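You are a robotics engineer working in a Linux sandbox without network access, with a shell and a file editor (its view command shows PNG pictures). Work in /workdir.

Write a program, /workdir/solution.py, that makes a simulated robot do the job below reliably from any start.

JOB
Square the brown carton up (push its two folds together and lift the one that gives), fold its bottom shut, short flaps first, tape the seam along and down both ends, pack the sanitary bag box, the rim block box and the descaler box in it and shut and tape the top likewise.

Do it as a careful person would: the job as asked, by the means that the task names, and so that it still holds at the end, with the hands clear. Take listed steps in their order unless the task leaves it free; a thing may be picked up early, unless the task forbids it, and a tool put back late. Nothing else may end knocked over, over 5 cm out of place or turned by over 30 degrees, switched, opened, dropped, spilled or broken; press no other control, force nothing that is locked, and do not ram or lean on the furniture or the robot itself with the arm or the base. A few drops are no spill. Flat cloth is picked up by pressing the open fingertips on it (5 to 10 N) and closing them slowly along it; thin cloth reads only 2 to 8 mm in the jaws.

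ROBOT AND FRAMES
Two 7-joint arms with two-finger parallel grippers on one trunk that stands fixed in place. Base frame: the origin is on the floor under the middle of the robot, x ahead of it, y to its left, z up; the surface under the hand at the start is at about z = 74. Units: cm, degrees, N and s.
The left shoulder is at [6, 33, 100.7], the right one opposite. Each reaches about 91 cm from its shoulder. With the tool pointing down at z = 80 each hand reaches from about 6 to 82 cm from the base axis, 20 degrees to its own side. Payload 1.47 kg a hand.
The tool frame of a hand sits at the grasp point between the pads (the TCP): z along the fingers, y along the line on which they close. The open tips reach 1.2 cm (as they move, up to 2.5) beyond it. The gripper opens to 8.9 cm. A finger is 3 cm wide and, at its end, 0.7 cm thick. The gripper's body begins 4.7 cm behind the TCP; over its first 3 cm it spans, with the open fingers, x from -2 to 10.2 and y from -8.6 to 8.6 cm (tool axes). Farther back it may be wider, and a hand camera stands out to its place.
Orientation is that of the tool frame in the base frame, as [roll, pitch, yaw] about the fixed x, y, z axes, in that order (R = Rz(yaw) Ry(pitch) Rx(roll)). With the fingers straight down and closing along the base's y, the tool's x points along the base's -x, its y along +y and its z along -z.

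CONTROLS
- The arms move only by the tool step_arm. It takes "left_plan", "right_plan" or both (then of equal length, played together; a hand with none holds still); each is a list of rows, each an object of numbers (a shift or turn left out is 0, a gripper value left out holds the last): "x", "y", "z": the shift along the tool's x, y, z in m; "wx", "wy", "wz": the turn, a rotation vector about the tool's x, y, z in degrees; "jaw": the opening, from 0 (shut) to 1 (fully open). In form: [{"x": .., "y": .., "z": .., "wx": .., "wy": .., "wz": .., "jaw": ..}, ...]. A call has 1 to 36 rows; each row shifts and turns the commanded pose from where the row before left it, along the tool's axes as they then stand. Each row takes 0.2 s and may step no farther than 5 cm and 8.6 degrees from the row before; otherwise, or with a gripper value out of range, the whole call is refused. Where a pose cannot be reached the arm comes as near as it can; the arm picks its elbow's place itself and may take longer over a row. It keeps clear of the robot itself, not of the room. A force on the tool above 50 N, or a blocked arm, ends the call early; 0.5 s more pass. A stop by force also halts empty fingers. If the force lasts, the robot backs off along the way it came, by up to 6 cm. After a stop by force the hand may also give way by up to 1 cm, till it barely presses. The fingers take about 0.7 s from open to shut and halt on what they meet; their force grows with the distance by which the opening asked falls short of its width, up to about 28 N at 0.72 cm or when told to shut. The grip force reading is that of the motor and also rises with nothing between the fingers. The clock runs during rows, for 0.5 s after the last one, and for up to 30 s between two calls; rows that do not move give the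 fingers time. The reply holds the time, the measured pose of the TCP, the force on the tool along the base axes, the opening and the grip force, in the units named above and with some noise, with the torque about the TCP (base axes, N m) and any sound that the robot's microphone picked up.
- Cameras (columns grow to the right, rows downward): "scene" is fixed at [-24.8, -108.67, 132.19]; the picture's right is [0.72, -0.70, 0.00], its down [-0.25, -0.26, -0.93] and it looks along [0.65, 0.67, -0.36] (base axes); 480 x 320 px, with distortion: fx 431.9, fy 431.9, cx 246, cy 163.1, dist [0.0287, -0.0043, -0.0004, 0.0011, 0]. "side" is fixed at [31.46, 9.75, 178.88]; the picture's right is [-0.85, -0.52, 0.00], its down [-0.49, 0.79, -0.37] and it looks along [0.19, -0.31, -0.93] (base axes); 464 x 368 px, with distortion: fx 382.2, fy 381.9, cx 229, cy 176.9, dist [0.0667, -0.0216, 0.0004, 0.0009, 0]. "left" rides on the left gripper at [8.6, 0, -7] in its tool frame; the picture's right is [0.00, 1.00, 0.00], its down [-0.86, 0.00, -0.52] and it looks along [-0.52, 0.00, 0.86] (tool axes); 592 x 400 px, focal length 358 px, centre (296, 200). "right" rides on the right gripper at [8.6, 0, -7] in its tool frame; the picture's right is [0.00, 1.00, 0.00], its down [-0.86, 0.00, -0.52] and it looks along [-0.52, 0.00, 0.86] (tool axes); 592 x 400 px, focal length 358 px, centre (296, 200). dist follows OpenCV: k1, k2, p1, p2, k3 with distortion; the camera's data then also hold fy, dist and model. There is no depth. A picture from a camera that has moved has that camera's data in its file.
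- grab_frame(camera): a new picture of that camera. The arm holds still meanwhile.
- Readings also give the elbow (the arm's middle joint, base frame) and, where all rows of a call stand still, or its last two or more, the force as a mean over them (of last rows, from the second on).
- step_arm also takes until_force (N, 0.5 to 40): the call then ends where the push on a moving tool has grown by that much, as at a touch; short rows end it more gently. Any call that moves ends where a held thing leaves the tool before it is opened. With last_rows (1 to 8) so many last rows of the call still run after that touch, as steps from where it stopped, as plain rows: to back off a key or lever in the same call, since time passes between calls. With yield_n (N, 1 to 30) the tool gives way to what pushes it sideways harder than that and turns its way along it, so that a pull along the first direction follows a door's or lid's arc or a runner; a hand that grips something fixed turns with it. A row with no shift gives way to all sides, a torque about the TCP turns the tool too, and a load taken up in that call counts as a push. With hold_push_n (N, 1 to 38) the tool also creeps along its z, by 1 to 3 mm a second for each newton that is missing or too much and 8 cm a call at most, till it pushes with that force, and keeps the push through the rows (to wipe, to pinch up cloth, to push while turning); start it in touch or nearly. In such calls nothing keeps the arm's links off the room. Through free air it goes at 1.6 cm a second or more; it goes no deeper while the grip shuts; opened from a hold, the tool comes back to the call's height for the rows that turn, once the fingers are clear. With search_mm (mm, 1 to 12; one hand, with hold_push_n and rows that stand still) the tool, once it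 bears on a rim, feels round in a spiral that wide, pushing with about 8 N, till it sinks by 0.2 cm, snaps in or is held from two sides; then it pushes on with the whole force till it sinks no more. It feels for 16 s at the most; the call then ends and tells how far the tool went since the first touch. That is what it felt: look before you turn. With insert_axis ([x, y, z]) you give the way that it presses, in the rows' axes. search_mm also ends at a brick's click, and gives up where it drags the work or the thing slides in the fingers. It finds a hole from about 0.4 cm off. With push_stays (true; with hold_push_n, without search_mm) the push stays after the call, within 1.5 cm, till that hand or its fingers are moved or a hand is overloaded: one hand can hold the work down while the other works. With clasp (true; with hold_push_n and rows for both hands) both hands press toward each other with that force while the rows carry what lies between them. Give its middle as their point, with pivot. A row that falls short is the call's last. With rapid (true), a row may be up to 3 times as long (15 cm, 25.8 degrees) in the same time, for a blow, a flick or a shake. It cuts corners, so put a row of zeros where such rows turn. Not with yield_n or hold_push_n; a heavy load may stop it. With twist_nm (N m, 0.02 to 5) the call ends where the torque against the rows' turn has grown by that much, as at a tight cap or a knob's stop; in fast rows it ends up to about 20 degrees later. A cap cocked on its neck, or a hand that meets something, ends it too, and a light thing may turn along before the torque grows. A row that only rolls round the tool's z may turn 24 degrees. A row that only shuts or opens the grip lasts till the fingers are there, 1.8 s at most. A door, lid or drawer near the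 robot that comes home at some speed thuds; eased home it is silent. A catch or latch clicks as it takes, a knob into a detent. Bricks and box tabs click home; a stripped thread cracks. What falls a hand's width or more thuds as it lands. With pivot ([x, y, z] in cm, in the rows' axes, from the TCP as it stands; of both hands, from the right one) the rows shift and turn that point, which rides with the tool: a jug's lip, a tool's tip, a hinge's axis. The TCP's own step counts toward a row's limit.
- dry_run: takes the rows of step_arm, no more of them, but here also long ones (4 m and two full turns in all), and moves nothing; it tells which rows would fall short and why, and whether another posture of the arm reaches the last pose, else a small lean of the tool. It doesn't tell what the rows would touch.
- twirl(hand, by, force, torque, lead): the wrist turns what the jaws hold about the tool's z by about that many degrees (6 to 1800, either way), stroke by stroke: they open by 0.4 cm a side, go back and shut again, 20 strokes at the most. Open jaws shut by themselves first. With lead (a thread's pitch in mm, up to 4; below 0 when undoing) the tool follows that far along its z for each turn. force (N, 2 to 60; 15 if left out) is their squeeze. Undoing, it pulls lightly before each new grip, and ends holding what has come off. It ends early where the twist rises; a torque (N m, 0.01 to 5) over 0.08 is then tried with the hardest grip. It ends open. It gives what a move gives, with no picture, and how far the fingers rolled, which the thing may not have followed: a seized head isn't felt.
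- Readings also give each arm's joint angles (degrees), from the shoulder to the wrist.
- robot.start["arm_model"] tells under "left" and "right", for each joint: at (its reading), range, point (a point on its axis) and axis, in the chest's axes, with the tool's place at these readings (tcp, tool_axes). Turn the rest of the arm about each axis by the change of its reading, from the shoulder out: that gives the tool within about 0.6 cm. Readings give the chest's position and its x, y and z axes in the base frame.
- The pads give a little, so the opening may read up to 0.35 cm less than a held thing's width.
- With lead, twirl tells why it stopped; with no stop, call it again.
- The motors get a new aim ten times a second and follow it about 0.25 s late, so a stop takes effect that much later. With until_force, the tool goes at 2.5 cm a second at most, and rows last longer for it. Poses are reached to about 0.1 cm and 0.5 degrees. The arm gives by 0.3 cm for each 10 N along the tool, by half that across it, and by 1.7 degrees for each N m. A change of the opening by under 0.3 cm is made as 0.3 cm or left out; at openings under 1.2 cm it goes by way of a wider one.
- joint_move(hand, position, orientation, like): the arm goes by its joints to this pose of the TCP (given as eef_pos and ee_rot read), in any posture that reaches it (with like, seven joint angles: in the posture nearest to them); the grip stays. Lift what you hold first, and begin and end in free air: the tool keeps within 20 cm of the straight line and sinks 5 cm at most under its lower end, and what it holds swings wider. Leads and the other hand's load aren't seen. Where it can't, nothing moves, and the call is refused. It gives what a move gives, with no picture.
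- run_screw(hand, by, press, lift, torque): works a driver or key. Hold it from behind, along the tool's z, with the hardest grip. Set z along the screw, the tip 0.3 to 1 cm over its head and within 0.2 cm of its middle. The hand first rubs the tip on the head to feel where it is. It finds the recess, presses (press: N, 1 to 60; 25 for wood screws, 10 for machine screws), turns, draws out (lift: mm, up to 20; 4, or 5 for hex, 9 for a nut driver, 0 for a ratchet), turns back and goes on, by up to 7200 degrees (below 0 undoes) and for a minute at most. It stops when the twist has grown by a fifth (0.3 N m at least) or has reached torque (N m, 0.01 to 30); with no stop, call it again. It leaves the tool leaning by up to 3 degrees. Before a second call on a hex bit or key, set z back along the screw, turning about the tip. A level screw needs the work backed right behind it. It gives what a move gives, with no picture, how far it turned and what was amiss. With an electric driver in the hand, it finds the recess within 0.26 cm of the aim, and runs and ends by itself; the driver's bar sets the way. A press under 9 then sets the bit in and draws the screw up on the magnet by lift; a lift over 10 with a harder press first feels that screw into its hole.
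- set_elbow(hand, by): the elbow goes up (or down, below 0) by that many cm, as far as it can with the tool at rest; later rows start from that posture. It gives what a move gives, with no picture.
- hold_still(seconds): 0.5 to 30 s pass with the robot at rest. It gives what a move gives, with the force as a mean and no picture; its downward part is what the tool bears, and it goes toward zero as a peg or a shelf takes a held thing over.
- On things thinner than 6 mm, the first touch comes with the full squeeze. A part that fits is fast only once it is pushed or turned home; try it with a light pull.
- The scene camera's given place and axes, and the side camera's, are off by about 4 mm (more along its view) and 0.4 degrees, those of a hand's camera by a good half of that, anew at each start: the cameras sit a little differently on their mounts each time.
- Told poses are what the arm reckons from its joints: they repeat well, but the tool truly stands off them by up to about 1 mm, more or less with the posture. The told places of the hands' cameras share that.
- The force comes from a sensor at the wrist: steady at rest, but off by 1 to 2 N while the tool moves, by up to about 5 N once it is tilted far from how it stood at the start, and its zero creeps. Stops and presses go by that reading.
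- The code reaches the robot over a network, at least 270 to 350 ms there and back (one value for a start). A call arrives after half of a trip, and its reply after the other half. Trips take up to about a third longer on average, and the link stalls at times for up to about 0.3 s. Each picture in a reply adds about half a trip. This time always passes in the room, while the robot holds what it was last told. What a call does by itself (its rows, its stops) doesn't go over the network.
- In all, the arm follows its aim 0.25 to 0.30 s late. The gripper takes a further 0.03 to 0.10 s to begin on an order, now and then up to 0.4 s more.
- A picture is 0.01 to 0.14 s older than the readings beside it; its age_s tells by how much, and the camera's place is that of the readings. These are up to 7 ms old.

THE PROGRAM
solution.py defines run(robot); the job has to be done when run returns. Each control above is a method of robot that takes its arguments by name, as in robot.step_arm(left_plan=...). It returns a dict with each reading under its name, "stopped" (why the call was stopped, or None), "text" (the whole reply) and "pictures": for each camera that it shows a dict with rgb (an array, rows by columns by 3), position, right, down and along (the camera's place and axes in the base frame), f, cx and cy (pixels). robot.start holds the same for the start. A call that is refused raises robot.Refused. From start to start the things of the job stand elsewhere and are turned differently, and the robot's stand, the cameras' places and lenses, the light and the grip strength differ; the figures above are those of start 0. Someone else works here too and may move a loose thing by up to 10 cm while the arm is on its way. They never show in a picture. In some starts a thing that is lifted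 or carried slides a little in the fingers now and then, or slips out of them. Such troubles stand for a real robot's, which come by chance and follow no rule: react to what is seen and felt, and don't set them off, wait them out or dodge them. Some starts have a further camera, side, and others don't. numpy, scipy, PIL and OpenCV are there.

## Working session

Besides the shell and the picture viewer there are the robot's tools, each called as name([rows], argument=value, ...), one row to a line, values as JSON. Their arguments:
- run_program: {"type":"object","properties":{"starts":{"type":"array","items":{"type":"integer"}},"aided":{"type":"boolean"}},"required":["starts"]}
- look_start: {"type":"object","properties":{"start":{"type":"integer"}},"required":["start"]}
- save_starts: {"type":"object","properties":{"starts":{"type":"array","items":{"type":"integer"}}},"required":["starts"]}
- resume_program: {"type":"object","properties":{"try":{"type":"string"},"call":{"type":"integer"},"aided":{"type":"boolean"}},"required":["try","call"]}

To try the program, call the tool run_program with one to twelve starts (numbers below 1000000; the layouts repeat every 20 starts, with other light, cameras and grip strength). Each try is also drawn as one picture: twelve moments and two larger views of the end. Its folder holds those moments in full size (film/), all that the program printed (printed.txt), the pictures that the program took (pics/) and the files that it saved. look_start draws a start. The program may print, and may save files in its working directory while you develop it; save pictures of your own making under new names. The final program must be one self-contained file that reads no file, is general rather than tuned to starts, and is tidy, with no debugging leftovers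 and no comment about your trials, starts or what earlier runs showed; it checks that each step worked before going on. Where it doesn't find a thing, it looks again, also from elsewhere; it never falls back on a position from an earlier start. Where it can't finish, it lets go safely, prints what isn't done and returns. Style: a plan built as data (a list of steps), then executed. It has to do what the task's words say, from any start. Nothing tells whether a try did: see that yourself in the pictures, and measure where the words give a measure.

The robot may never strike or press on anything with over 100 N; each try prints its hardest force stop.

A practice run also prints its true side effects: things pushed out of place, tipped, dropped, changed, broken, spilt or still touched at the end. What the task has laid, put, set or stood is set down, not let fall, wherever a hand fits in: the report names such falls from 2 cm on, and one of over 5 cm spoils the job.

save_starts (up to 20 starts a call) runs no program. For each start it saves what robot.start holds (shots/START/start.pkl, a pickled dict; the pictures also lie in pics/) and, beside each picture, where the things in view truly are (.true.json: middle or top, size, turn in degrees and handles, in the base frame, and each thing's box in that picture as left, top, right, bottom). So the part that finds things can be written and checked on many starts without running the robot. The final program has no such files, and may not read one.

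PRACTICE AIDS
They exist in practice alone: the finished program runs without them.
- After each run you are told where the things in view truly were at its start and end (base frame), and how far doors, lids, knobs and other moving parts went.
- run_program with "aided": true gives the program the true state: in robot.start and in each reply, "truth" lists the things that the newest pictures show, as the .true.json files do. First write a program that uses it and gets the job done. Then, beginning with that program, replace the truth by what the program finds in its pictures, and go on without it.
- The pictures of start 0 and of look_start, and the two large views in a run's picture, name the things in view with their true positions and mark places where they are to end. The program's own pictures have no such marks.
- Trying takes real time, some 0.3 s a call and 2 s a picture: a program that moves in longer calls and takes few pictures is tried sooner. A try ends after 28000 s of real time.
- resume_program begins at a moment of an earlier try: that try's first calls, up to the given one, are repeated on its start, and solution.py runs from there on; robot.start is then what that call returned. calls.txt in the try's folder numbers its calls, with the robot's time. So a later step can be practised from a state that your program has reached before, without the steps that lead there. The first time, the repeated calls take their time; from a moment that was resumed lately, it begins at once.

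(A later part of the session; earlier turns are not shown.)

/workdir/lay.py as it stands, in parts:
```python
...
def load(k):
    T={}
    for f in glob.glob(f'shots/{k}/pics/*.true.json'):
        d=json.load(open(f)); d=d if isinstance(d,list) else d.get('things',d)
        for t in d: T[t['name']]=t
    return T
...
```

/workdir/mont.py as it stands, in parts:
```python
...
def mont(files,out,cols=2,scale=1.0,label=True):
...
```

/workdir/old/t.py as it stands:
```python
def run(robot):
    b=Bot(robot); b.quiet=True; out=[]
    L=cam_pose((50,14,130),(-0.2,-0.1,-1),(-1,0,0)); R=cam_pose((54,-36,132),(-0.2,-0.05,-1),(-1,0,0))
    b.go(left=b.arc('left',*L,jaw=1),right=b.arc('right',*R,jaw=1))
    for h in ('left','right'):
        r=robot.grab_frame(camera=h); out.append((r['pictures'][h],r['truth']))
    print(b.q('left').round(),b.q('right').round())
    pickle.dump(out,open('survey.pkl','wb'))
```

```bash
cd /workdir && cut -c1-220 dev.py && cat t.py
```

```text
import pickle
np.set_printoptions(precision=1, suppress=True, linewidth=170)
ARM_MODEL={'left': {'at': [38.24, -15.62, -1.5, 117.59, -0.4, 78.04, -143.08], 'range': [[-175.0, 175.0], [-116.0, 118.0], [-175.0, 175.0], [-3.0, 181.0], [-175.0, 175.0], [-95.0, 178.0], [-175.0, 175.0]], 'point': [[6.0
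class Spy:
    """robot wrapper that keeps the truth"""
    def __init__(s,robot): s.r=robot; s.T={}; s.start=robot.start; s.Refused=robot.Refused; s.keep(robot.start); s.shots=[]
    def keep(s,r):
        for t in r.get('truth') or []: s.T[t['name'].replace('brown carton ','')]=t
        return r
    def __getattr__(s,k):
        f=getattr(s.r,k); return lambda **kw: s.keep(f(**kw))
class Dev:
    def __init__(s,robot):
        s.spy=Spy(robot); s.arms=Arms(s.spy,robot.start.get('arm_model') or ARM_MODEL); s.spy.grab_frame(camera='scene'); s.f0={h:np.zeros(3) for h in HANDS}
    def box(s):
        T=s.spy.T; k=vec(*T['back wall']['centre']); f=vec(*T['brown carton']['centre']); a=-vec(*T['back wall']['axis'])
        e=vec(*T['back wall']['pivot'])-k; e=unit(e-a*(a@e)); n=np.cross(e,a); n=n if n@(k-f)>0 else -n
        return Carton((f+k)/2,e,n,T['left wall']['now'])
    def note(s,tag,cam=None):
        A=s.arms; T=s.spy.T; b=s.box()
        if cam: s.spy.grab_frame(camera=cam)
        print(f"{tag} {A.reply['clock']:.0f} L{A.force('left').round().astype(int)} R{A.force('right').round().astype(int)} w{A.opening('left'):.1f},{A.opening('right'):.1f} C{b.middle} e{bearing(b.e):.0f} az{b.axis[2]:.
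    def q(s): print('   q',s.arms.joints('left').round().astype(int),s.arms.joints('right').round().astype(int),'elb',vec(*s.arms.reply['left_elbow']).round().astype(int),vec(*s.arms.reply['right_elbow']).round().astype(
    def roller(s,box,gun,key):
        A=s.arms; p,R,_=A.pose('right'); x=p+R@gun.grasp[1].T@(gun.ROLLER-gun.grasp[0])-box.rim(0,0,0); B=np.array([box.e,np.cross(box.e,UP),UP]); f=A.force('right')-(s.f0 if not isinstance(s.f0,dict) else 0); b=s.box()
        print(key,'at',B@x,'F',B@f,'L',A.force('left')[2],'box',B@(b.middle-box.middle),round(bearing(b.e)-bearing(box.e)),s.spy.T['front bottom flap']['now'],s.spy.T['front top flap']['now'],A.sounds[7:])
    def gun(s):
        t=s.spy.T['red tape gun']; return Gun(vec(*t['centre']),t['yaw'])
    def inhand(s,gun):
        A=s.arms; cc=[]
        for k in range(2):
            A.wait(); p,R,_=A.pose('right'); t=s.spy.T['red tape gun']; cc.append((R.T@(vec(*t['centre'])-p),R.T@(vec(*t['handles'][0])-p)))
        c,h=np.mean(cc,0); d=c-h; pitch=np.degrees(np.arctan2(d[2],d[0])); co,si=cos_sin(pitch); F=axes(vec(si,0,-co),vec(1,0,0)); gun.grasp=(-F@c,F); print('in hand',round(pitch,1),gun.grasp[0].round(2),A.opening('right
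def run(robot):
    job=Dev(robot); A=job.arms; job.note('start'); b=job.box()
    crease_short_flaps(job,b); b=job.box()
    shut_long_flaps(job,b,25); b=job.box()
    g=Gun(vec(50.7,-53.3,76.9),-4)
    take_gun(job,g); job.inhand(g); job.spy.grab_frame(camera='scene')
    tape_seam(job,b,g); job.spy.grab_frame(camera='side')
    put_gun_back(job,g); job.note('end','scene')
    for s in (-1,1):
        h='left' if s<0 else 'right'
        A.travel(**{h:camera_pose(b.rim(s*26,0,22),-s*b.e*0.55-UP,-UP if 0 else s*b.e)}); job.spy.grab_frame(camera=h)
        A.go(**{h:shifted(A.aim[h],vec(0,-s*10,5))})
```

```bash
cd /workdir && cat lay.py mont.py pv.sh last.sh; ls shots/1 shots/1/pics; ls data runs | head -80; python3 -c "
import json
d=json.load(open('shots/1/pics/000_scene.true.json'))
print(json.dumps(d)[:6000])"
```

```text
import json,glob,numpy as np,cv2
np.set_printoptions(precision=1,suppress=True)
def load(k):
    T={}
    for f in glob.glob(f'shots/{k}/pics/*.true.json'):
        d=json.load(open(f)); d=d if isinstance(d,list) else d.get('things',d)
        for t in d: T[t['name']]=t
    return T
def rect(c,yaw,a,b):
    u=np.array([np.cos(np.radians(yaw)),np.sin(np.radians(yaw))]); v=np.array([-u[1],u[0]]); return [np.array(c[:2])+u*i+v*j for i,j in ((a[0],b[0]),(a[1],b[0]),(a[1],b[1]),(a[0],b[1]))]
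if __name__=='__main__':
  M=np.full((4*260,5*300,3),255,np.uint8)
  for k in range(20):
    T=load(k); r,c=divmod(k,5); P=lambda p:(int(c*300+120-p[1]*2.6),int(r*260+250-p[0]*3+0)) if 0 else (int(c*300+105-p[1]*2.6),int(r*260+245-p[0]*2.6))
    def poly(q,col): cv2.polylines(M,[np.array([P(p) for p in q])],True,col,1,cv2.LINE_AA)
    t=T['brown carton']; poly(rect(t['centre'],t['yaw'],(-12,29),(-13.6,13.6)),(0,80,160)); poly(rect(t['centre'],t['yaw'],(-15,-12),(-3.2,3.2)),(0,0,0)); poly(rect(t['centre'],t['yaw'],(29,32),(-3.2,3.2)),(0,0,0))
    for n,col in (('sanitary bag box',(200,0,255)),('rim block box',(255,0,0)),('descaler box',(0,160,0))):
        if n in T: g=T[n]; s=g['size']; poly(rect(g['centre'],g['yaw'],(-s[0]/2,s[0]/2),(-s[1]/2,s[1]/2)),col)
    if 'red tape gun' in T:
        g=T['red tape gun']; poly(rect(g['centre'],g['yaw'],(-15.3,-2.3),(-2.8,-.8)),(0,0,255)); cv2.circle(M,P(rect(g['centre'],g['yaw'],(3.65,0),(.8,0))[0]),14,(0,0,255),1); cv2.circle(M,P(rect(g['centre'],g['yaw'],(14.15,0),(-5.05,0))[0]),3,(0,0,0),-1)
    for s in (33,-33): cv2.circle(M,P((6,s)),16,(128,128,128),1)
    cv2.putText(M,str(k),(c*300+5,r*260+20),0,0.6,(0,0,0),1)
  cv2.imwrite('v/a.png',M)
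import sys, cv2, numpy as np
def mont(files,out,cols=2,scale=1.0,label=True):
    ims=[cv2.imread(f) if isinstance(f,str) else f for f in files]
    ims=[cv2.resize(i,None,fx=scale,fy=scale,interpolation=cv2.INTER_CUBIC if scale>1 else cv2.INTER_AREA) for i in ims]
    h=max(i.shape[0] for i in ims); w=max(i.shape[1] for i in ims)
    rows=(len(ims)+cols-1)//cols
    M=np.zeros((rows*h,cols*w,3),np.uint8)
    for k,i in enumerate(ims):
        r,c=divmod(k,cols); M[r*h:r*h+i.shape[0],c*w:c*w+i.shape[1]]=i
        if label and isinstance(files[k],str): cv2.putText(M,files[k][-26:],(c*w+3,r*h+12),cv2.FONT_HERSHEY_SIMPLEX,0.4,(0,255,255),1)
    cv2.imwrite(out,M)
if __name__=='__main__':
    mont(sys.argv[4:],sys.argv[1],int(sys.argv[2]),float(sys.argv[3]))
# pv.sh cols scale N : montage of the last N pictures of the last run
rm -f /workdir/v/a.png; D=$(sh /workdir/last.sh); python3 /workdir/mont.py /workdir/v/a.png $1 $2 $(ls $D/pics/*.png | grep -v '/000_' | tail -n ${3:-6})
ls -d /workdir/runs/* | tail -${1:-1}
shots/1:
pics
start.pkl

shots/1/pics:
000_left.json
000_left.png
000_left.true.json
000_right.json
000_right.png
000_right.true.json
000_scene.json
000_scene.png
000_scene.true.json
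000_side.json
000_side.png
000_side.true.json
data:
survey_0.pkl
survey_10.pkl
survey_11.pkl
survey_12.pkl
survey_2.pkl
survey_4.pkl
survey_6.pkl
survey_7.pkl
survey_8.pkl
survey_9.pkl

runs:
002_start0
003_start0
004_start0
005_start0
006_start1
007_start1
008_start1
009_start1
010_start1
011_start1
012_start1
013_start1
014_start1
015_start1
016_start1
017_start1
018_start1
019_start1
020_start1
021_start1
022_start1
023_start1
024_start1
025_start1
026_start1
027_start1
028_start1
029_start1
030_start1
031_start1
032_start1
033_start1
034_start1
035_start1
036_start1
037_start1
038_start0
038_start10
038_start11
038_start12
038_start2
038_start4
038_start6
038_start7
038_start8
038_start9
039_start1
040_start1
041_start1
042_start1
043_start1
044_start1
045_start1
046_start1
047_start1
048_start1
{"time_s": 0.0, "things": [{"name": "brown carton", "centre": [47.6, -11.6, 74.2], "size": [24.0, 10.1, 0.4], "yaw": -108.0, "tilt": 0, "foot_top_z": [74.0, 74.3]}, {"name": "sanitary bag box", "centre": [58.8, 11.9, 75.4], "size": [13.0, 5.5, 2.8], "yaw": 88.0, "tilt": 0, "foot_top_z": [74.0, 76.8], "box": [146, 146, 185, 170]}, {"name": "brown carton inside", "top": [43.4, -10.2, 82.8], "size": [22.8, 15.8], "yaw": -108.0}, {"name": "rim block box", "centre": [33.9, 16.1, 76.0], "size": [10.0, 5.2, 4.0], "yaw": 83.0, "tilt": 0, "foot_top_z": [74.0, 78.0], "box": [128, 236, 172, 260]}, {"name": "descaler box", "centre": [44.2, 9.6, 76.3], "size": [8.5, 4.6, 4.6], "yaw": 77.0, "tilt": 0, "foot_top_z": [74.0, 78.6], "box": [154, 194, 190, 218]}, {"name": "brown carton left bottom flap", "centre": [40.2, -5.4, 74.9], "handles": [[36.0, -7.0, 75.0]], "moves": "turns", "axis": [-0.31, -0.95, 0.03], "pivot": [44.3, -6.8, 74.9], "now": 0.0, "shut_open": [90.0, 0.0], "box": [197, 194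, 262, 234]}, {"name": "brown carton back wall", "centre": [42.4, -27.7, 75.2], "moves": "turns", "axis": [-0.95, 0.31, 0.0], "pivot": [38.6, -39.1, 75.0], "now": 178.0, "shut_open": [90.0, 0.0], "box": [262, 170, 353, 220]}, {"name": "brown carton left wall", "centre": [48.7, -8.2, 74.9], "moves": "turns", "axis": [-0.95, 0.31, 0.0], "pivot": [46.1, -16.3, 75.0], "now": 2.0, "shut_open": [90.0, 0.0], "box": [202, 163, 267, 204]}, {"name": "brown carton back bottom flap", "centre": [33.4, -24.8, 75.2], "handles": [[28.9, -27.4, 75.2]], "moves": "turns", "axis": [-0.31, -0.95, 0.0], "pivot": [37.5, -26.1, 75.2], "now": 0.0, "shut_open": [90.0, 0.0], "box": [259, 205, 349, 252]}, {"name": "brown carton back top flap", "centre": [51.3, -30.6, 75.2], "handles": [[54.6, -31.7, 75.2]], "moves": "turns", "axis": [0.31, 0.95, 0.0], "pivot": [47.2, -29.3, 75.2], "now": 0.0, "shut_open": [90.0, 0.0], "box": [269, 143, 354, 184]}, {"name": "brown carton front bottom flap", "centre": [38.7, -8.7, 74.2], "handles": [[36.6, -3.9, 74.2]], "moves": "turns", "axis": [0.31, 0.95, 0.0], "pivot": [42.8, -10.0, 74.2], "now": 0.0, "shut_open": [90.0, 0.0], "box": [197, 206, 282, 241]}, {"name": "brown carton left top flap", "centre": [57.3, -11.0, 74.9], "handles": [[60.6, -12.1, 74.9]], "moves": "turns", "axis": [0.31, 0.95, -0.03], "pivot": [53.2, -9.7, 74.9], "now": 0.0, "shut_open": [90.0, 0.0], "box": [210, 136, 271, 171]}, {"name": "brown carton front top flap", "centre": [56.6, -14.5, 74.2], "handles": [[59.9, -15.6, 74.2]], "moves": "turns", "axis": [-0.31, -0.95, 0.0], "pivot": [52.5, -13.1, 74.2], "now": 0.0, "shut_open": [90.0, 0.0], "box": [217, 135, 273, 170]}, {"name": "red tape gun", "centre": [50.7, -53.5, 76.9], "size": [30.7, 12.5, 5.8], "yaw": -4.0, "tilt": 0, "foot_top_z":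 [74.0, 79.8], "handles": [[41.3, -54.6, 76.9]], "box": [366, 138, 417, 205]}]}
```

View /workdir/start0/pics/000_scene.png

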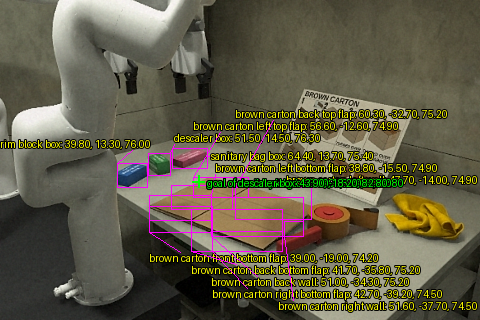

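```bash
cd /workdir && python3 -c "
import pickle,cv2,numpy as np
from mont import mont
ims=[]
for k in (0,7,11):
    d=pickle.load(open(f'data/survey_{k}.pkl','rb'))
    for p,t in d: ims.append(p['rgb'][...,::-1].copy())
print({k:(v if k!='rgb' else v.shape) for k,v in d[0][0].items()})
mont(ims,'v/a.png',2,1.0)
ims=[]
for k in range(20):
    s=pickle.load(open(f'shots/{k}/start.pkl','rb')); ims.append(s['pictures']['scene']['rgb'][...,::-1].copy())
    print(k,list(s['pictures']),np.round(s['pictures']['scene']['position']),np.round(s['pictures']['side']['position']) if 'side' in s['pictures'] else None, s['left_eef_pos'], s['right_eef_pos'], s['chest position'])
mont(ims,'v/b.png',4,0.8)
print({k:(v if k!='rgb' else v.shape) for k,v in s['pictures']['scene'].items()})
"
```

```text
{'position': array([ 50.06,  13.95, 129.78]), 'right': array([-0.0023, -0.9953,  0.0968]), 'down': array([-0.98  ,  0.0216,  0.1977]), 'along': array([-0.1989, -0.0944, -0.9754]), 'f': 358.4, 'cx': 296.0, 'cy': 200.0, 'age_s': 0.043, 'rgb': (400, 592, 3)}
0 ['scene', 'right', 'left', 'side'] [ -25. -109.  132.] [ 31.  10. 179.] [38.06, 9.29, 106.11] [42.13, -19.19, 108.75] [-0.01, 0.02, 100.7]
1 ['scene', 'right', 'left', 'side'] [ 16.  -6. 177.] [ 71.  26. 210.] [44.41, 13.02, 101.55] [42.52, -24.76, 108.54] [0.0, -0.01, 100.71]
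2 ['scene', 'right', 'left', 'side'] [ 49.  -6. 176.] [ 22. -66. 149.] [43.99, 25.93, 103.61] [36.8, -13.59, 107.8] [-0.01, 0.01, 100.7]
3 ['scene', 'right', 'left', 'side'] [ -2. -86. 107.] [ 30. -16. 176.] [43.47, 15.99, 102.96] [55.83, -31.1, 102.56] [0.0, 0.0, 100.69]
4 ['scene', 'right', 'left', 'side'] [ 35.  -3. 185.] [ 22. -86. 146.] [44.45, 12.89, 104.08] [40.56, -22.28, 104.76] [0.01, -0.03, 100.72]
5 ['scene', 'right', 'left', 'side'] [   1. -118.  127.] [ 63. -31. 173.] [45.01, 10.77, 99.75] [43.12, -16.95, 100.16] [0.0, -0.0, 100.7]
6 ['scene', 'right', 'left', 'side'] [  1. -87. 106.] [ 22. -26. 173.] [45.03, 10.59, 99.45] [49.62, -29.91, 98.48] [-0.01, -0.01, 100.7]
7 ['scene', 'right', 'left', 'side'] [ -5. -73. 114.] [ 27.  16. 170.] [46.08, 20.88, 107.15] [39.76, -23.63, 107.41] [0.01, -0.0, 100.71]
8 ['scene', 'right', 'left', 'side'] [  7. -71. 126.] [ 22.   5. 173.] [45.45, 23.1, 100.45] [43.41, -16.11, 104.14] [0.0, 0.01, 100.7]
9 ['scene', 'right', 'left', 'side'] [ -20. -119.  112.] [ 30.   3. 174.] [46.03, 4.41, 99.47] [38.29, -25.88, 108.63] [0.01, -0.01, 100.7]
10 ['scene', 'right', 'left', 'side'] [ 29.   3. 173.] [ 45. -54. 205.] [45.25, 9.77, 102.91] [40.51, -22.4, 102.81] [0.01, -0.0, 100.7]
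11 ['scene', 'right', 'left', 'side'] [  48. -135.  116.] [ 36.  -2. 177.] [44.58, 12.44, 105.65] [39.16, -24.66, 109.29] [-0.0, -0.0, 100.7]
12 ['scene', 'right', 'left', 'side'] [-13. -98. 133.] [ 24.  22. 175.] [48.78, 35.71, 103.67] [44.0, -14.48, 103.01] [0.0, -0.02, 100.71]
13 ['scene', 'right', 'left', 'side'] [ -15. -114.  137.] [ 60. -28. 174.] [46.06, 4.84, 99.54] [38.85, -25.05, 106.24] [0.02, 0.01, 100.71]
14 ['scene', 'right', 'left', 'side'] [   8. -122.  116.] [  3.  10. 170.] [47.54, 22.64, 98.69] [42.47, -18.43, 107.16] [0.01, 0.02, 100.68]
15 ['scene', 'right', 'left', 'side'] [ -17. -113.  140.] [ 23. -24. 174.] [39.05, 3.35, 106.64] [48.54, -32.98, 100.25] [-0.0, -0.01, 100.69]
16 ['scene', 'right', 'left', 'side'] [ 21. -95. 126.] [ 21.  -4. 178.] [38.48, 7.42, 107.95] [42.38, -26.71, 102.44] [-0.01, 0.0, 100.71]
17 ['scene', 'right', 'left', 'side'] [ -28. -112.  118.] [ 19. -35. 173.] [37.89, 9.79, 107.02] [46.83, -29.15, 101.01] [-0.0, 0.0, 100.71]
18 ['scene', 'right', 'left', 'side'] [ -20. -122.  113.] [ 11. -19. 212.] [44.71, 11.96, 99.32] [41.19, -20.91, 101.99] [0.01, 0.0, 100.69]
19 ['scene', 'right', 'left', 'side'] [ 29. -13. 179.] [ 19. -74. 150.] [62.84, 21.61, 98.45] [38.64, -25.53, 105.74] [-0.0, -0.01, 100.69]
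{'position': array([ 28.86, -12.89, 179.29]), 'right': array([-0.1737, -0.9848,  0.    ]), 'down': array([-0.9788,  0.1727, -0.11  ]), 'along': array([ 0.1083, -0.0191, -0.9939]), 'f': 304.0, 'cx': 246.0, 'cy': 163.1, 'fy': 304.0, 'dist': array([ 0.0287, -0.0043, -0.0004,  0.0011,  0.    ]), 'model': 'radial', 'age_s': 0.104, 'rgb': (320, 480, 3)}
```

View /workdir/v/a.png

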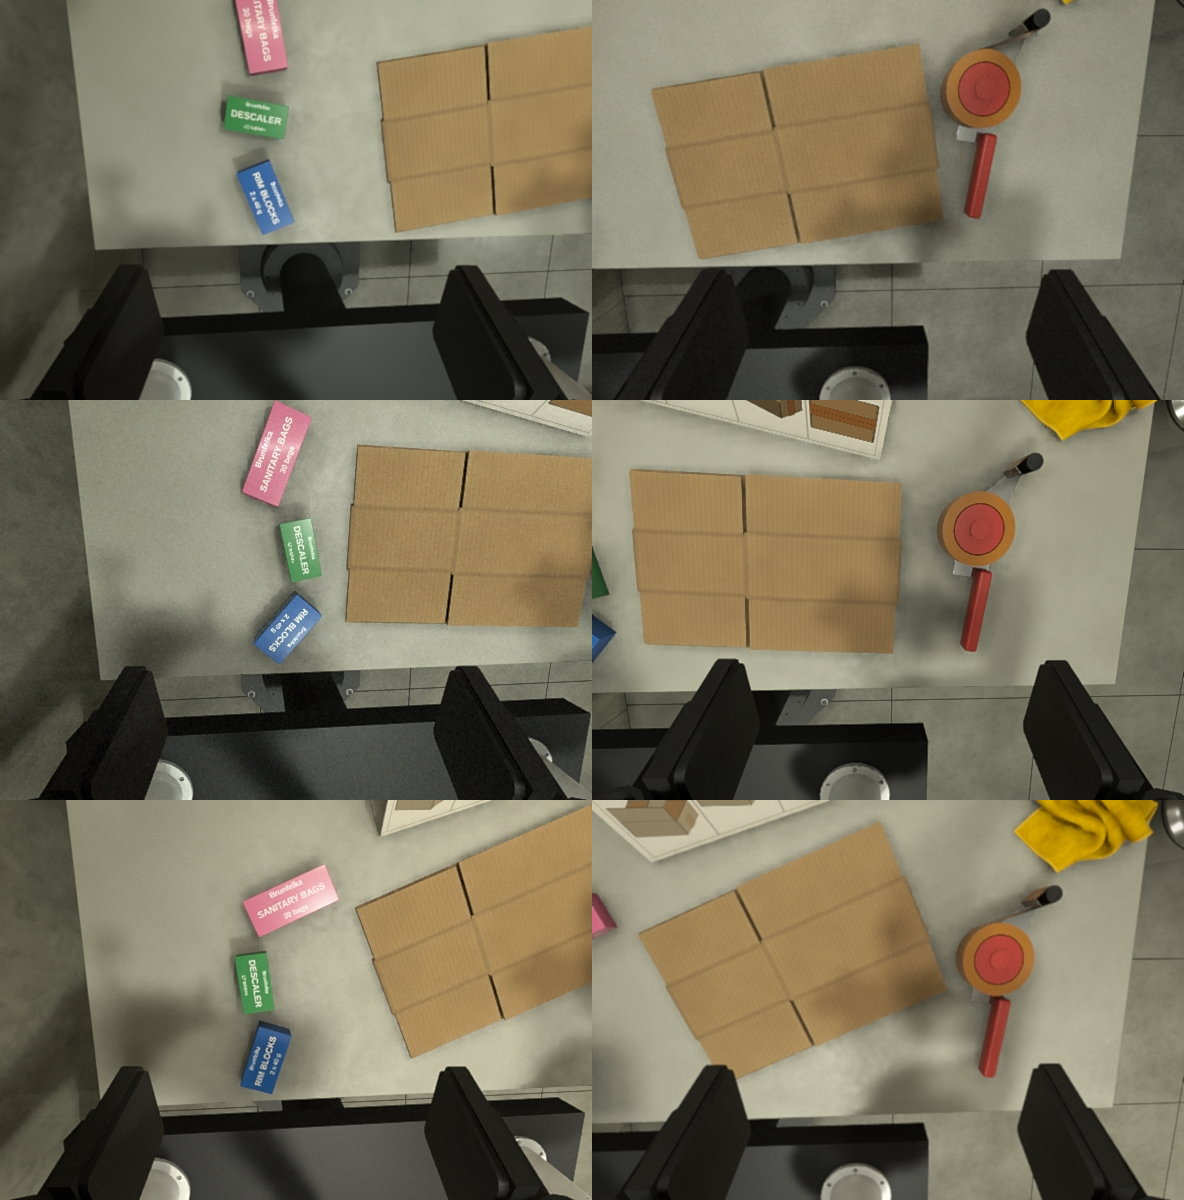

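View /workdir/v/b.png

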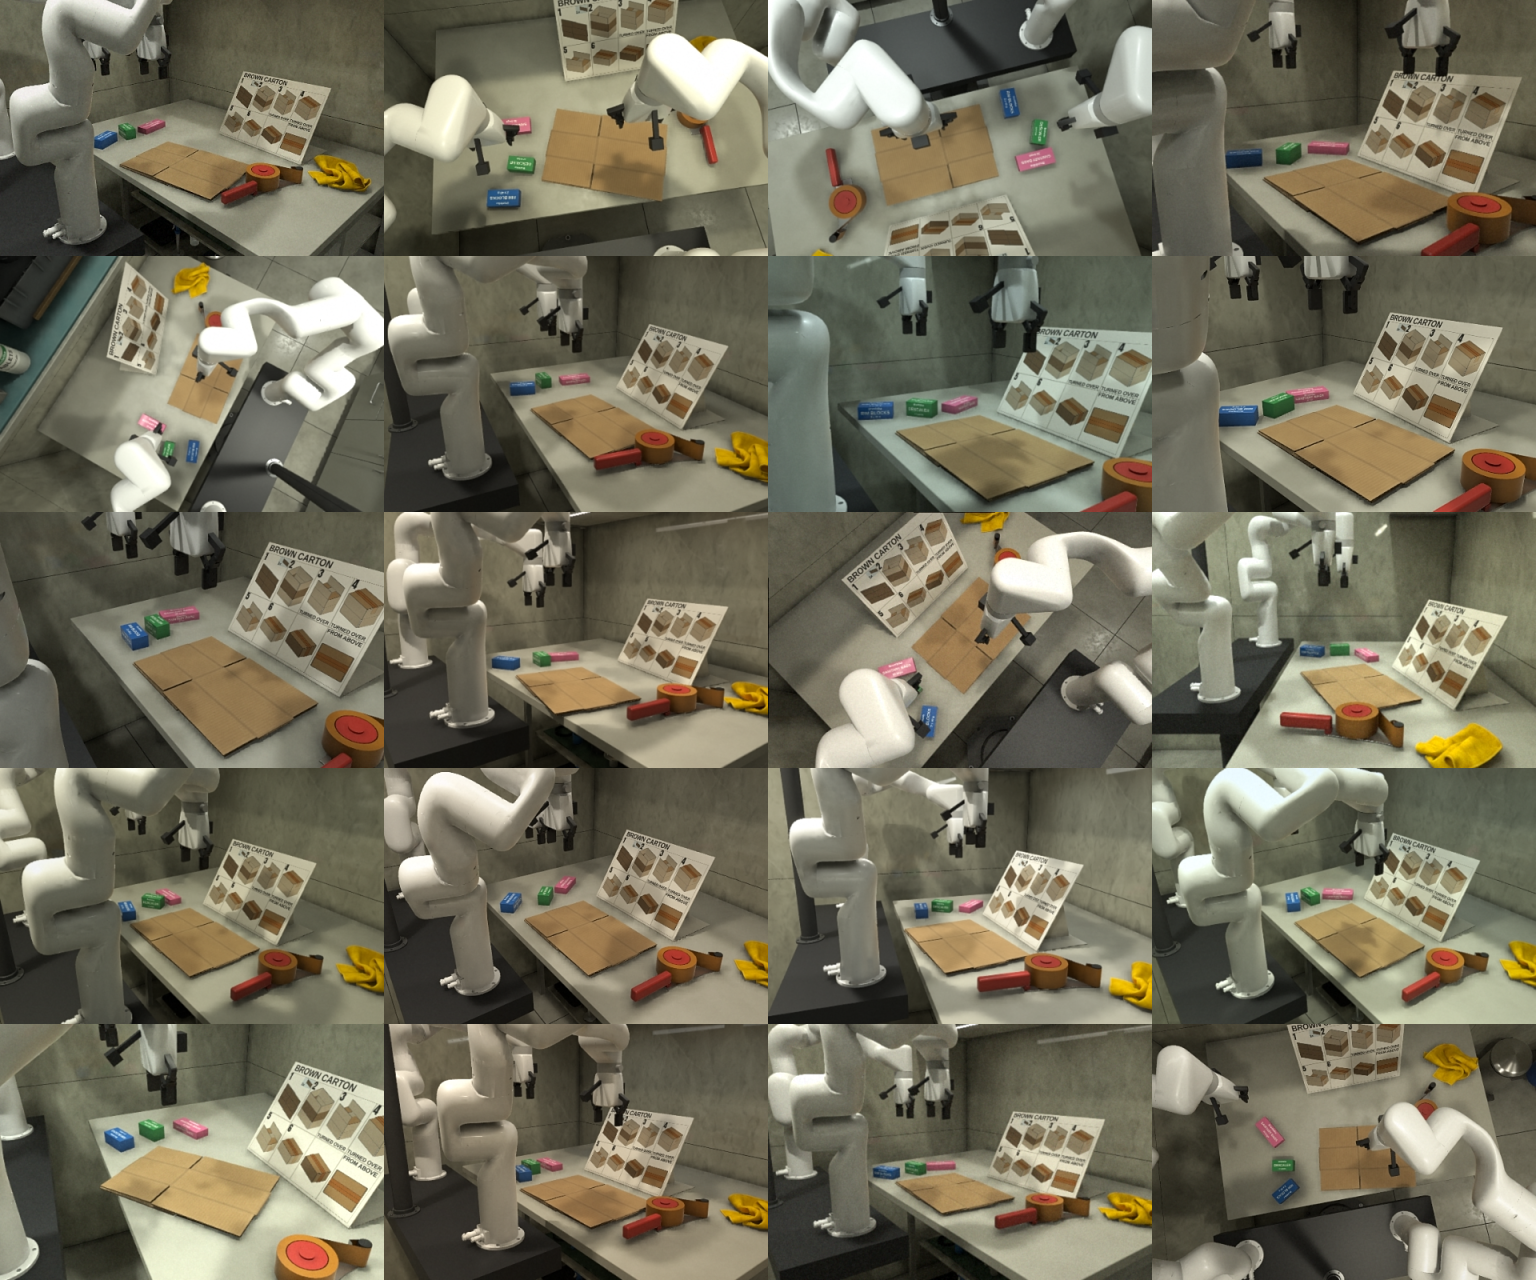

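```bash
cd /workdir && ls runs/047_start1 runs/047_start1/pics | tr '\n' ' '; echo; for r in 040 041 043 044 045 046 048; do echo $r $(ls runs/${r}_start1/pics | grep png | tr '\n' ' '); done; head -30 runs/040_start1/printed.txt | cut -c1-170; grep -n "def note" -A4 dev.py | cut -c1-700
```

```text
runs/047_start1: calls.txt film film.png pics printed.txt solution.py  runs/047_start1/pics: 223_left.json 223_left.png 225_scene.json 225_scene.png 
040 000_left.png 000_right.png 000_scene.png 000_side.png 002_scene.png 033_scene.png 038_left.png 048_scene.png
041 049_scene.png 051_scene.png 073_side.png 075_side.png 078_side.png 082_side.png 087_side.png 090_side.png
043 074_scene.png 080_side.png 082_side.png 090_side.png 099_side.png
044 100_side.png 102_scene.png 110_right.png 113_scene.png 136_side.png 137_right.png 146_scene.png
045 148_scene.png 150_scene.png 167_scene.png 172_scene.png
046 175_scene.png 177_scene.png 187_left.png 192_left.png 201_left.png 207_left.png 215_left.png 221_left.png
048 224_scene.png 234_side.png 236_side.png 243_side.png 251_side.png 257_right.png 260_scene.png 280_side.png 287_scene.png 289_left.png 292_right.png
start t=1 L[-0.1 -0.1  0. ] R[0. 0. 0.] w=8.9,8.9 C=[ 45.  -19.6  74.7] e=-108/-1 az=-0.00 th=2 b:0,?,0,0 t:0,?,0,0 
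pressed t=14 L[-2.2  2.   7. ] R[-3.6 -1.6 13.1] w=5.0,5.0 C=[ 45.  -19.6  74.7] e=-108/-1 az=-0.00 th=2 b:0,?,0,0 t:0,?,0,0 
dragged t=16 L[-0.5  1.8  6.7] R[-4.6  0.3 12.6] w=4.9,5.0 C=[ 45.  -20.9  74.7] e=-93/-1 az=0.00 th=2 b:0,?,0,0 t:0,?,0,0 
   q [ 70  25 -28  98  13  60 126] [ 20 -12 -20 140  -6  51  96]
touch t=25 L[-0.3  8.1  3. ] R[ -1.5 -10.1   3.5] w=4.9,4.9 C=[ 45.  -20.9  74.7] e=-92/-1 az=0.00 th=2 b:0,?,0,0 t:0,?,0,0 
crack t=27 L[ 0.1 24.5  0.2] R[  0.2 -26.2   1.3] w=4.9,4.9 C=[ 45.1 -20.6  75.4] e=-93/-4 az=0.00 th=5 b:0,?,0,0 t:0,?,0,0 
open t=29 L[ 0.4 24.6  0.2] R[ -0.4 -23.    1.8] w=4.9,4.9 C=[ 45.1 -20.7  75.5] e=-93/-5 az=-0.00 th=6 b:0,?,0,0 t:0,?,0,0 
open t=32 L[ 0.5 22.9  3.8] R[ -0.2 -21.3   2.9] w=4.9,4.9 C=[ 45.2 -20.9  79.4] e=-93/-15 az=0.00 th=29 b:0,?,0,0 t:0,?,0,0 
open t=34 L[0.2 6.2 1. ] R[ 0.  -5.4  2.4] w=4.9,4.9 C=[ 45.  -21.2  85.9] e=-92/-29 az=-0.00 th=73 b:0,?,0,0 t:0,?,0,0 
open t=36 L[ 0.1  1.4 -1. ] R[ 0.4 -1.6 -0.7] w=4.9,4.9 C=[ 45.1 -21.1  89.8] e=-92/-41 az=-0.00 th=106 b:0,?,0,0 t:0,?,0,0 
lay t=42 L[ 0.2  1.1 -0.9] R[-0.1 -0.9 -0.3] w=4.9,4.9 C=[ 45.1 -19.1  86.8] e=-92/-25 az=-0.00 th=86 b:0,?,0,0 t:0,?,0,0 
lay t=44 L[-0.1  0.2  0. ] R[ 0.2 -0.1 -0.2] w=4.9,4.9 C=[ 45.2 -18.1  81.6] e=-92/-1 az=0.00 th=58 b:0,?,0,0 t:0,?,0,0 
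lay t=46 L[-0.1  0.1 -0.2] R[ 0.2 -0.4  0.1] w=4.9,4.9 C=[ 45.2 -18.5  81.2] e=-92/-1 az=0.00 th=54 b:0,?,0,0 t:0,?,0,0 
lay t=48 L[ 0.1  0.3 -0.2] R[ 0.3 -0.1  0. ] w=4.9,4.9 C=[ 45.1 -19.5  80.4] e=-92/-1 az=0.00 th=45 b:0,?,0,0 t:0,?,0,0 
lay t=50 L[ 0.   0.1 -0.2] R[ 0.5 -0.1  0.2] w=4.9,4.9 C=[ 45.1 -19.5  80.4] e=-92/-1 az=0.00 th=45 b:0,?,0,0 t:0,?,0,0 
lying t=52 L[ 0.5  0.2 -0.1] R[ 0.1  0.1 -0.3] w=4.9,4.9 C=[ 45.1 -19.5  80.4] e=-92/-1 az=0.00 th=45 b:0,0,0,0 t:0,?,0,0 
   q [ 69   4 -34 106   5  68 121] [ 12 -18 -24 121  -4  76  83]
before t=63 L[-0.8  0.2 -0.2] R[ 0.   0.  -0.2] w=6.2,4.9 C=[ 45.1 -19.5  80.4] e=-92/-1 az=0.00 th=45 b:0,0,0,0 t:0,0,0,0 
pinched t=66 L[ 0.   0.1 -0.1] R[-0.2  0.1 -0.1] w=0.4,4.9 C=[ 44.8 -18.8  79.6] e=-94/-1 az=-0.05 th=35 b:0,0,0,-8 t:0,0,1,0 
half t=70 L[ 0.5  0.  -0.7] R[ 0.1 -0.1 -0.1] w=0.4,4.9 C=[ 42.8 -19.9  88.2] e=-94/-0 az=-0.78 th=41 b:0,0,0,-3 t:0,0,2,0 
turned t=75 L[ 0.1  0.2 -1.4] R[-0.1  0.1 -0.1] w=0.4,4.9 C=[ 40.9 -22.6  91.3] e=-92/1 az=-0.98 th=56 b:0,0,0,-2 t:0,0,1,0 
down t=76 L[ 0.4 -0.2  0.2] R[ 0.   0.  -0.1] w=0.4,4.9 C=[ 43.4 -22.6  88. ] e=-93/2 az=-1.00 th=56 b:0,0,0,-1 t:0,0,1,0 
free t=79 L[ 0.7  0.  -0.4] R[ 0.1  0.1 -0.3] w=5.3,4.9 C=[ 43.5 -22.8  87.6] e=-92/0 az=-1.00 th=56 b:0,0,0,-1 t:0,0,1,0 
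end t=79 L[ 0.7  0.  -0.4] R[ 0.1  0.1 -0.3] w=5.3,4.9 C=[ 43.5 -22.8  87.6] e=-92/0 az=-1.00 th=56 b:0,0,0,-1 t:0,0,1,0 
   q [ 12  35  46  72   5  54 -47] [  9 -12 -31 105  -3  86  71]
21:    def note(s,tag,cam=None):
22-        A=s.arms; T=s.spy.T; b=s.box()
23-        if cam: s.spy.grab_frame(camera=cam)
24-        print(f"{tag} {A.reply['clock']:.0f} L{A.force('left').round().astype(int)} R{A.force('right').round().astype(int)} w{A.opening('left'):.1f},{A.opening('right'):.1f} C{b.middle} e{bearing(b.e):.0f} az{b.axis[2]:.1f} th{b.angle:.0f}",' '.join(e[0]+':'+','.join(str(int(T[f'{w} {e} flap']['now'])) if f'{w} {e} flap' in T else '?' for w in ('left','right','front','back')) for e in ('bottom','top')),A.sounds[7:])
25-    def q(s): print('   q',s.arms.joints('left').round().astype(int),s.arms.joints('right').round().astype(int),'elb',vec(*s.arms.reply['left_elbow']).round().astype(int),vec(*s.arms.reply['right_elbow']).round().astype(int))
```

```bash
cd /workdir && python3 mont.py v/a.png 2 1 $(ls runs/044_start1/pics/*_right.png | grep -v /000_ | head -2) $(ls runs/046_start1/pics/*_left.png | grep -v /000_ | head -4)
```

```text
(no output)
```

View /workdir/v/a.png

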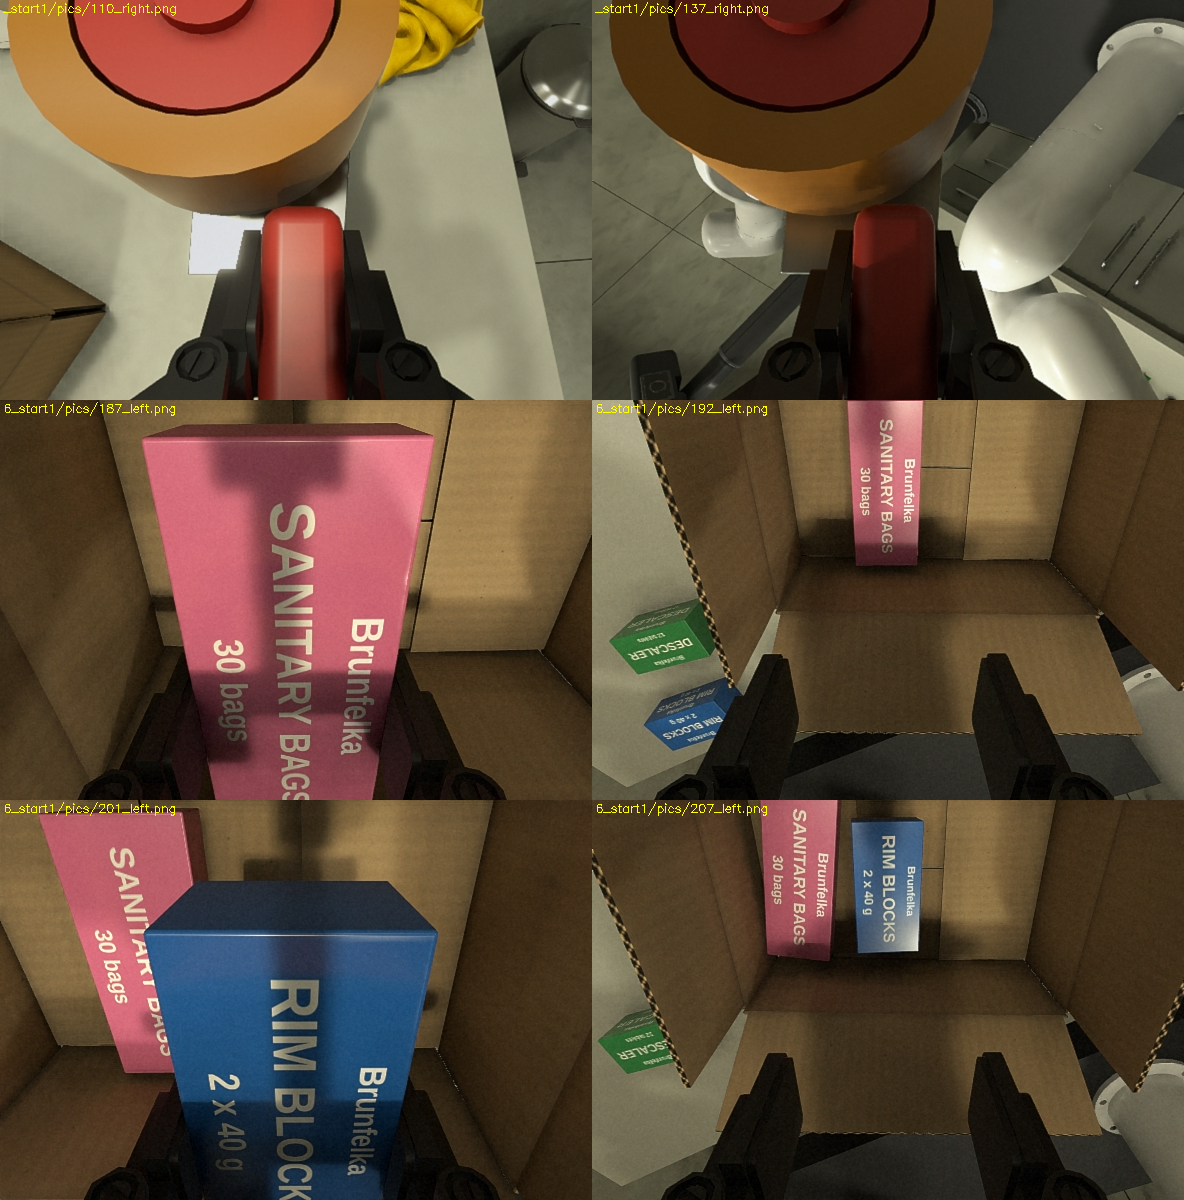

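```bash
cd /workdir && cat > cs.py <<'E'
import pickle,cv2,numpy as np,glob,json
import matplotlib; matplotlib.use('Agg'); import matplotlib.pyplot as plt
def grey(rgb):
    im=rgb[:260].reshape(-1,3).astype(float)+1
    lum=im.mean(1); sat=(im.max(1)-im.min(1))/im.max(1)
    m=(lum>60)&(lum<240)&(sat<0.28)
    return np.median(im[m]/lum[m,None],0), np.median(lum[m]), m.mean()
ims=[]
for k in (0,2,4,6,7,8,9,10,11,12):
    for p,t in pickle.load(open(f'data/survey_{k}.pkl','rb')): ims.append(p['rgb'])
for k in range(20):
    s=pickle.load(open(f'shots/{k}/start.pkl','rb'))
    for c in ('left','right'): ims.append(s['pictures'][c]['rgb'])
print(np.array([np.r_[grey(i)[0],grey(i)[1:]] for i in ims]).round(2)[::2].T)
H=np.zeros((200,200))
for i in ims:
    g,l,_=grey(i); x=cv2.blur(i[:260],(3,3)).reshape(-1,3)/g+2
    x=x[x.max(1)>45]
    h,_,_=np.histogram2d(np.log(x[:,0]/x[:,1]),np.log(x[:,1]/x[:,2]),bins=200,range=[[-1.5,1.8],[-1.3,2]])
    H+=h
plt.figure(figsize=(9,9)); plt.imshow(np.log1p(H).T,origin='lower',extent=[-1.5,1.8,-1.3,2],cmap='nipy_spectral'); plt.grid(alpha=.3); plt.xlabel('log R/G'); plt.ylabel('log G/B'); plt.tight_layout(); plt.savefig('v/a.png',dpi=90)
E
python3 cs.py
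```

```text
Traceback (most recent call last):
  File "/workdir/cs.py", line 2, in <module>
    import matplotlib; matplotlib.use('Agg'); import matplotlib.pyplot as plt
    ^^^^^^^^^^^^^^^^^
ModuleNotFoundError: No module named 'matplotlib'
```

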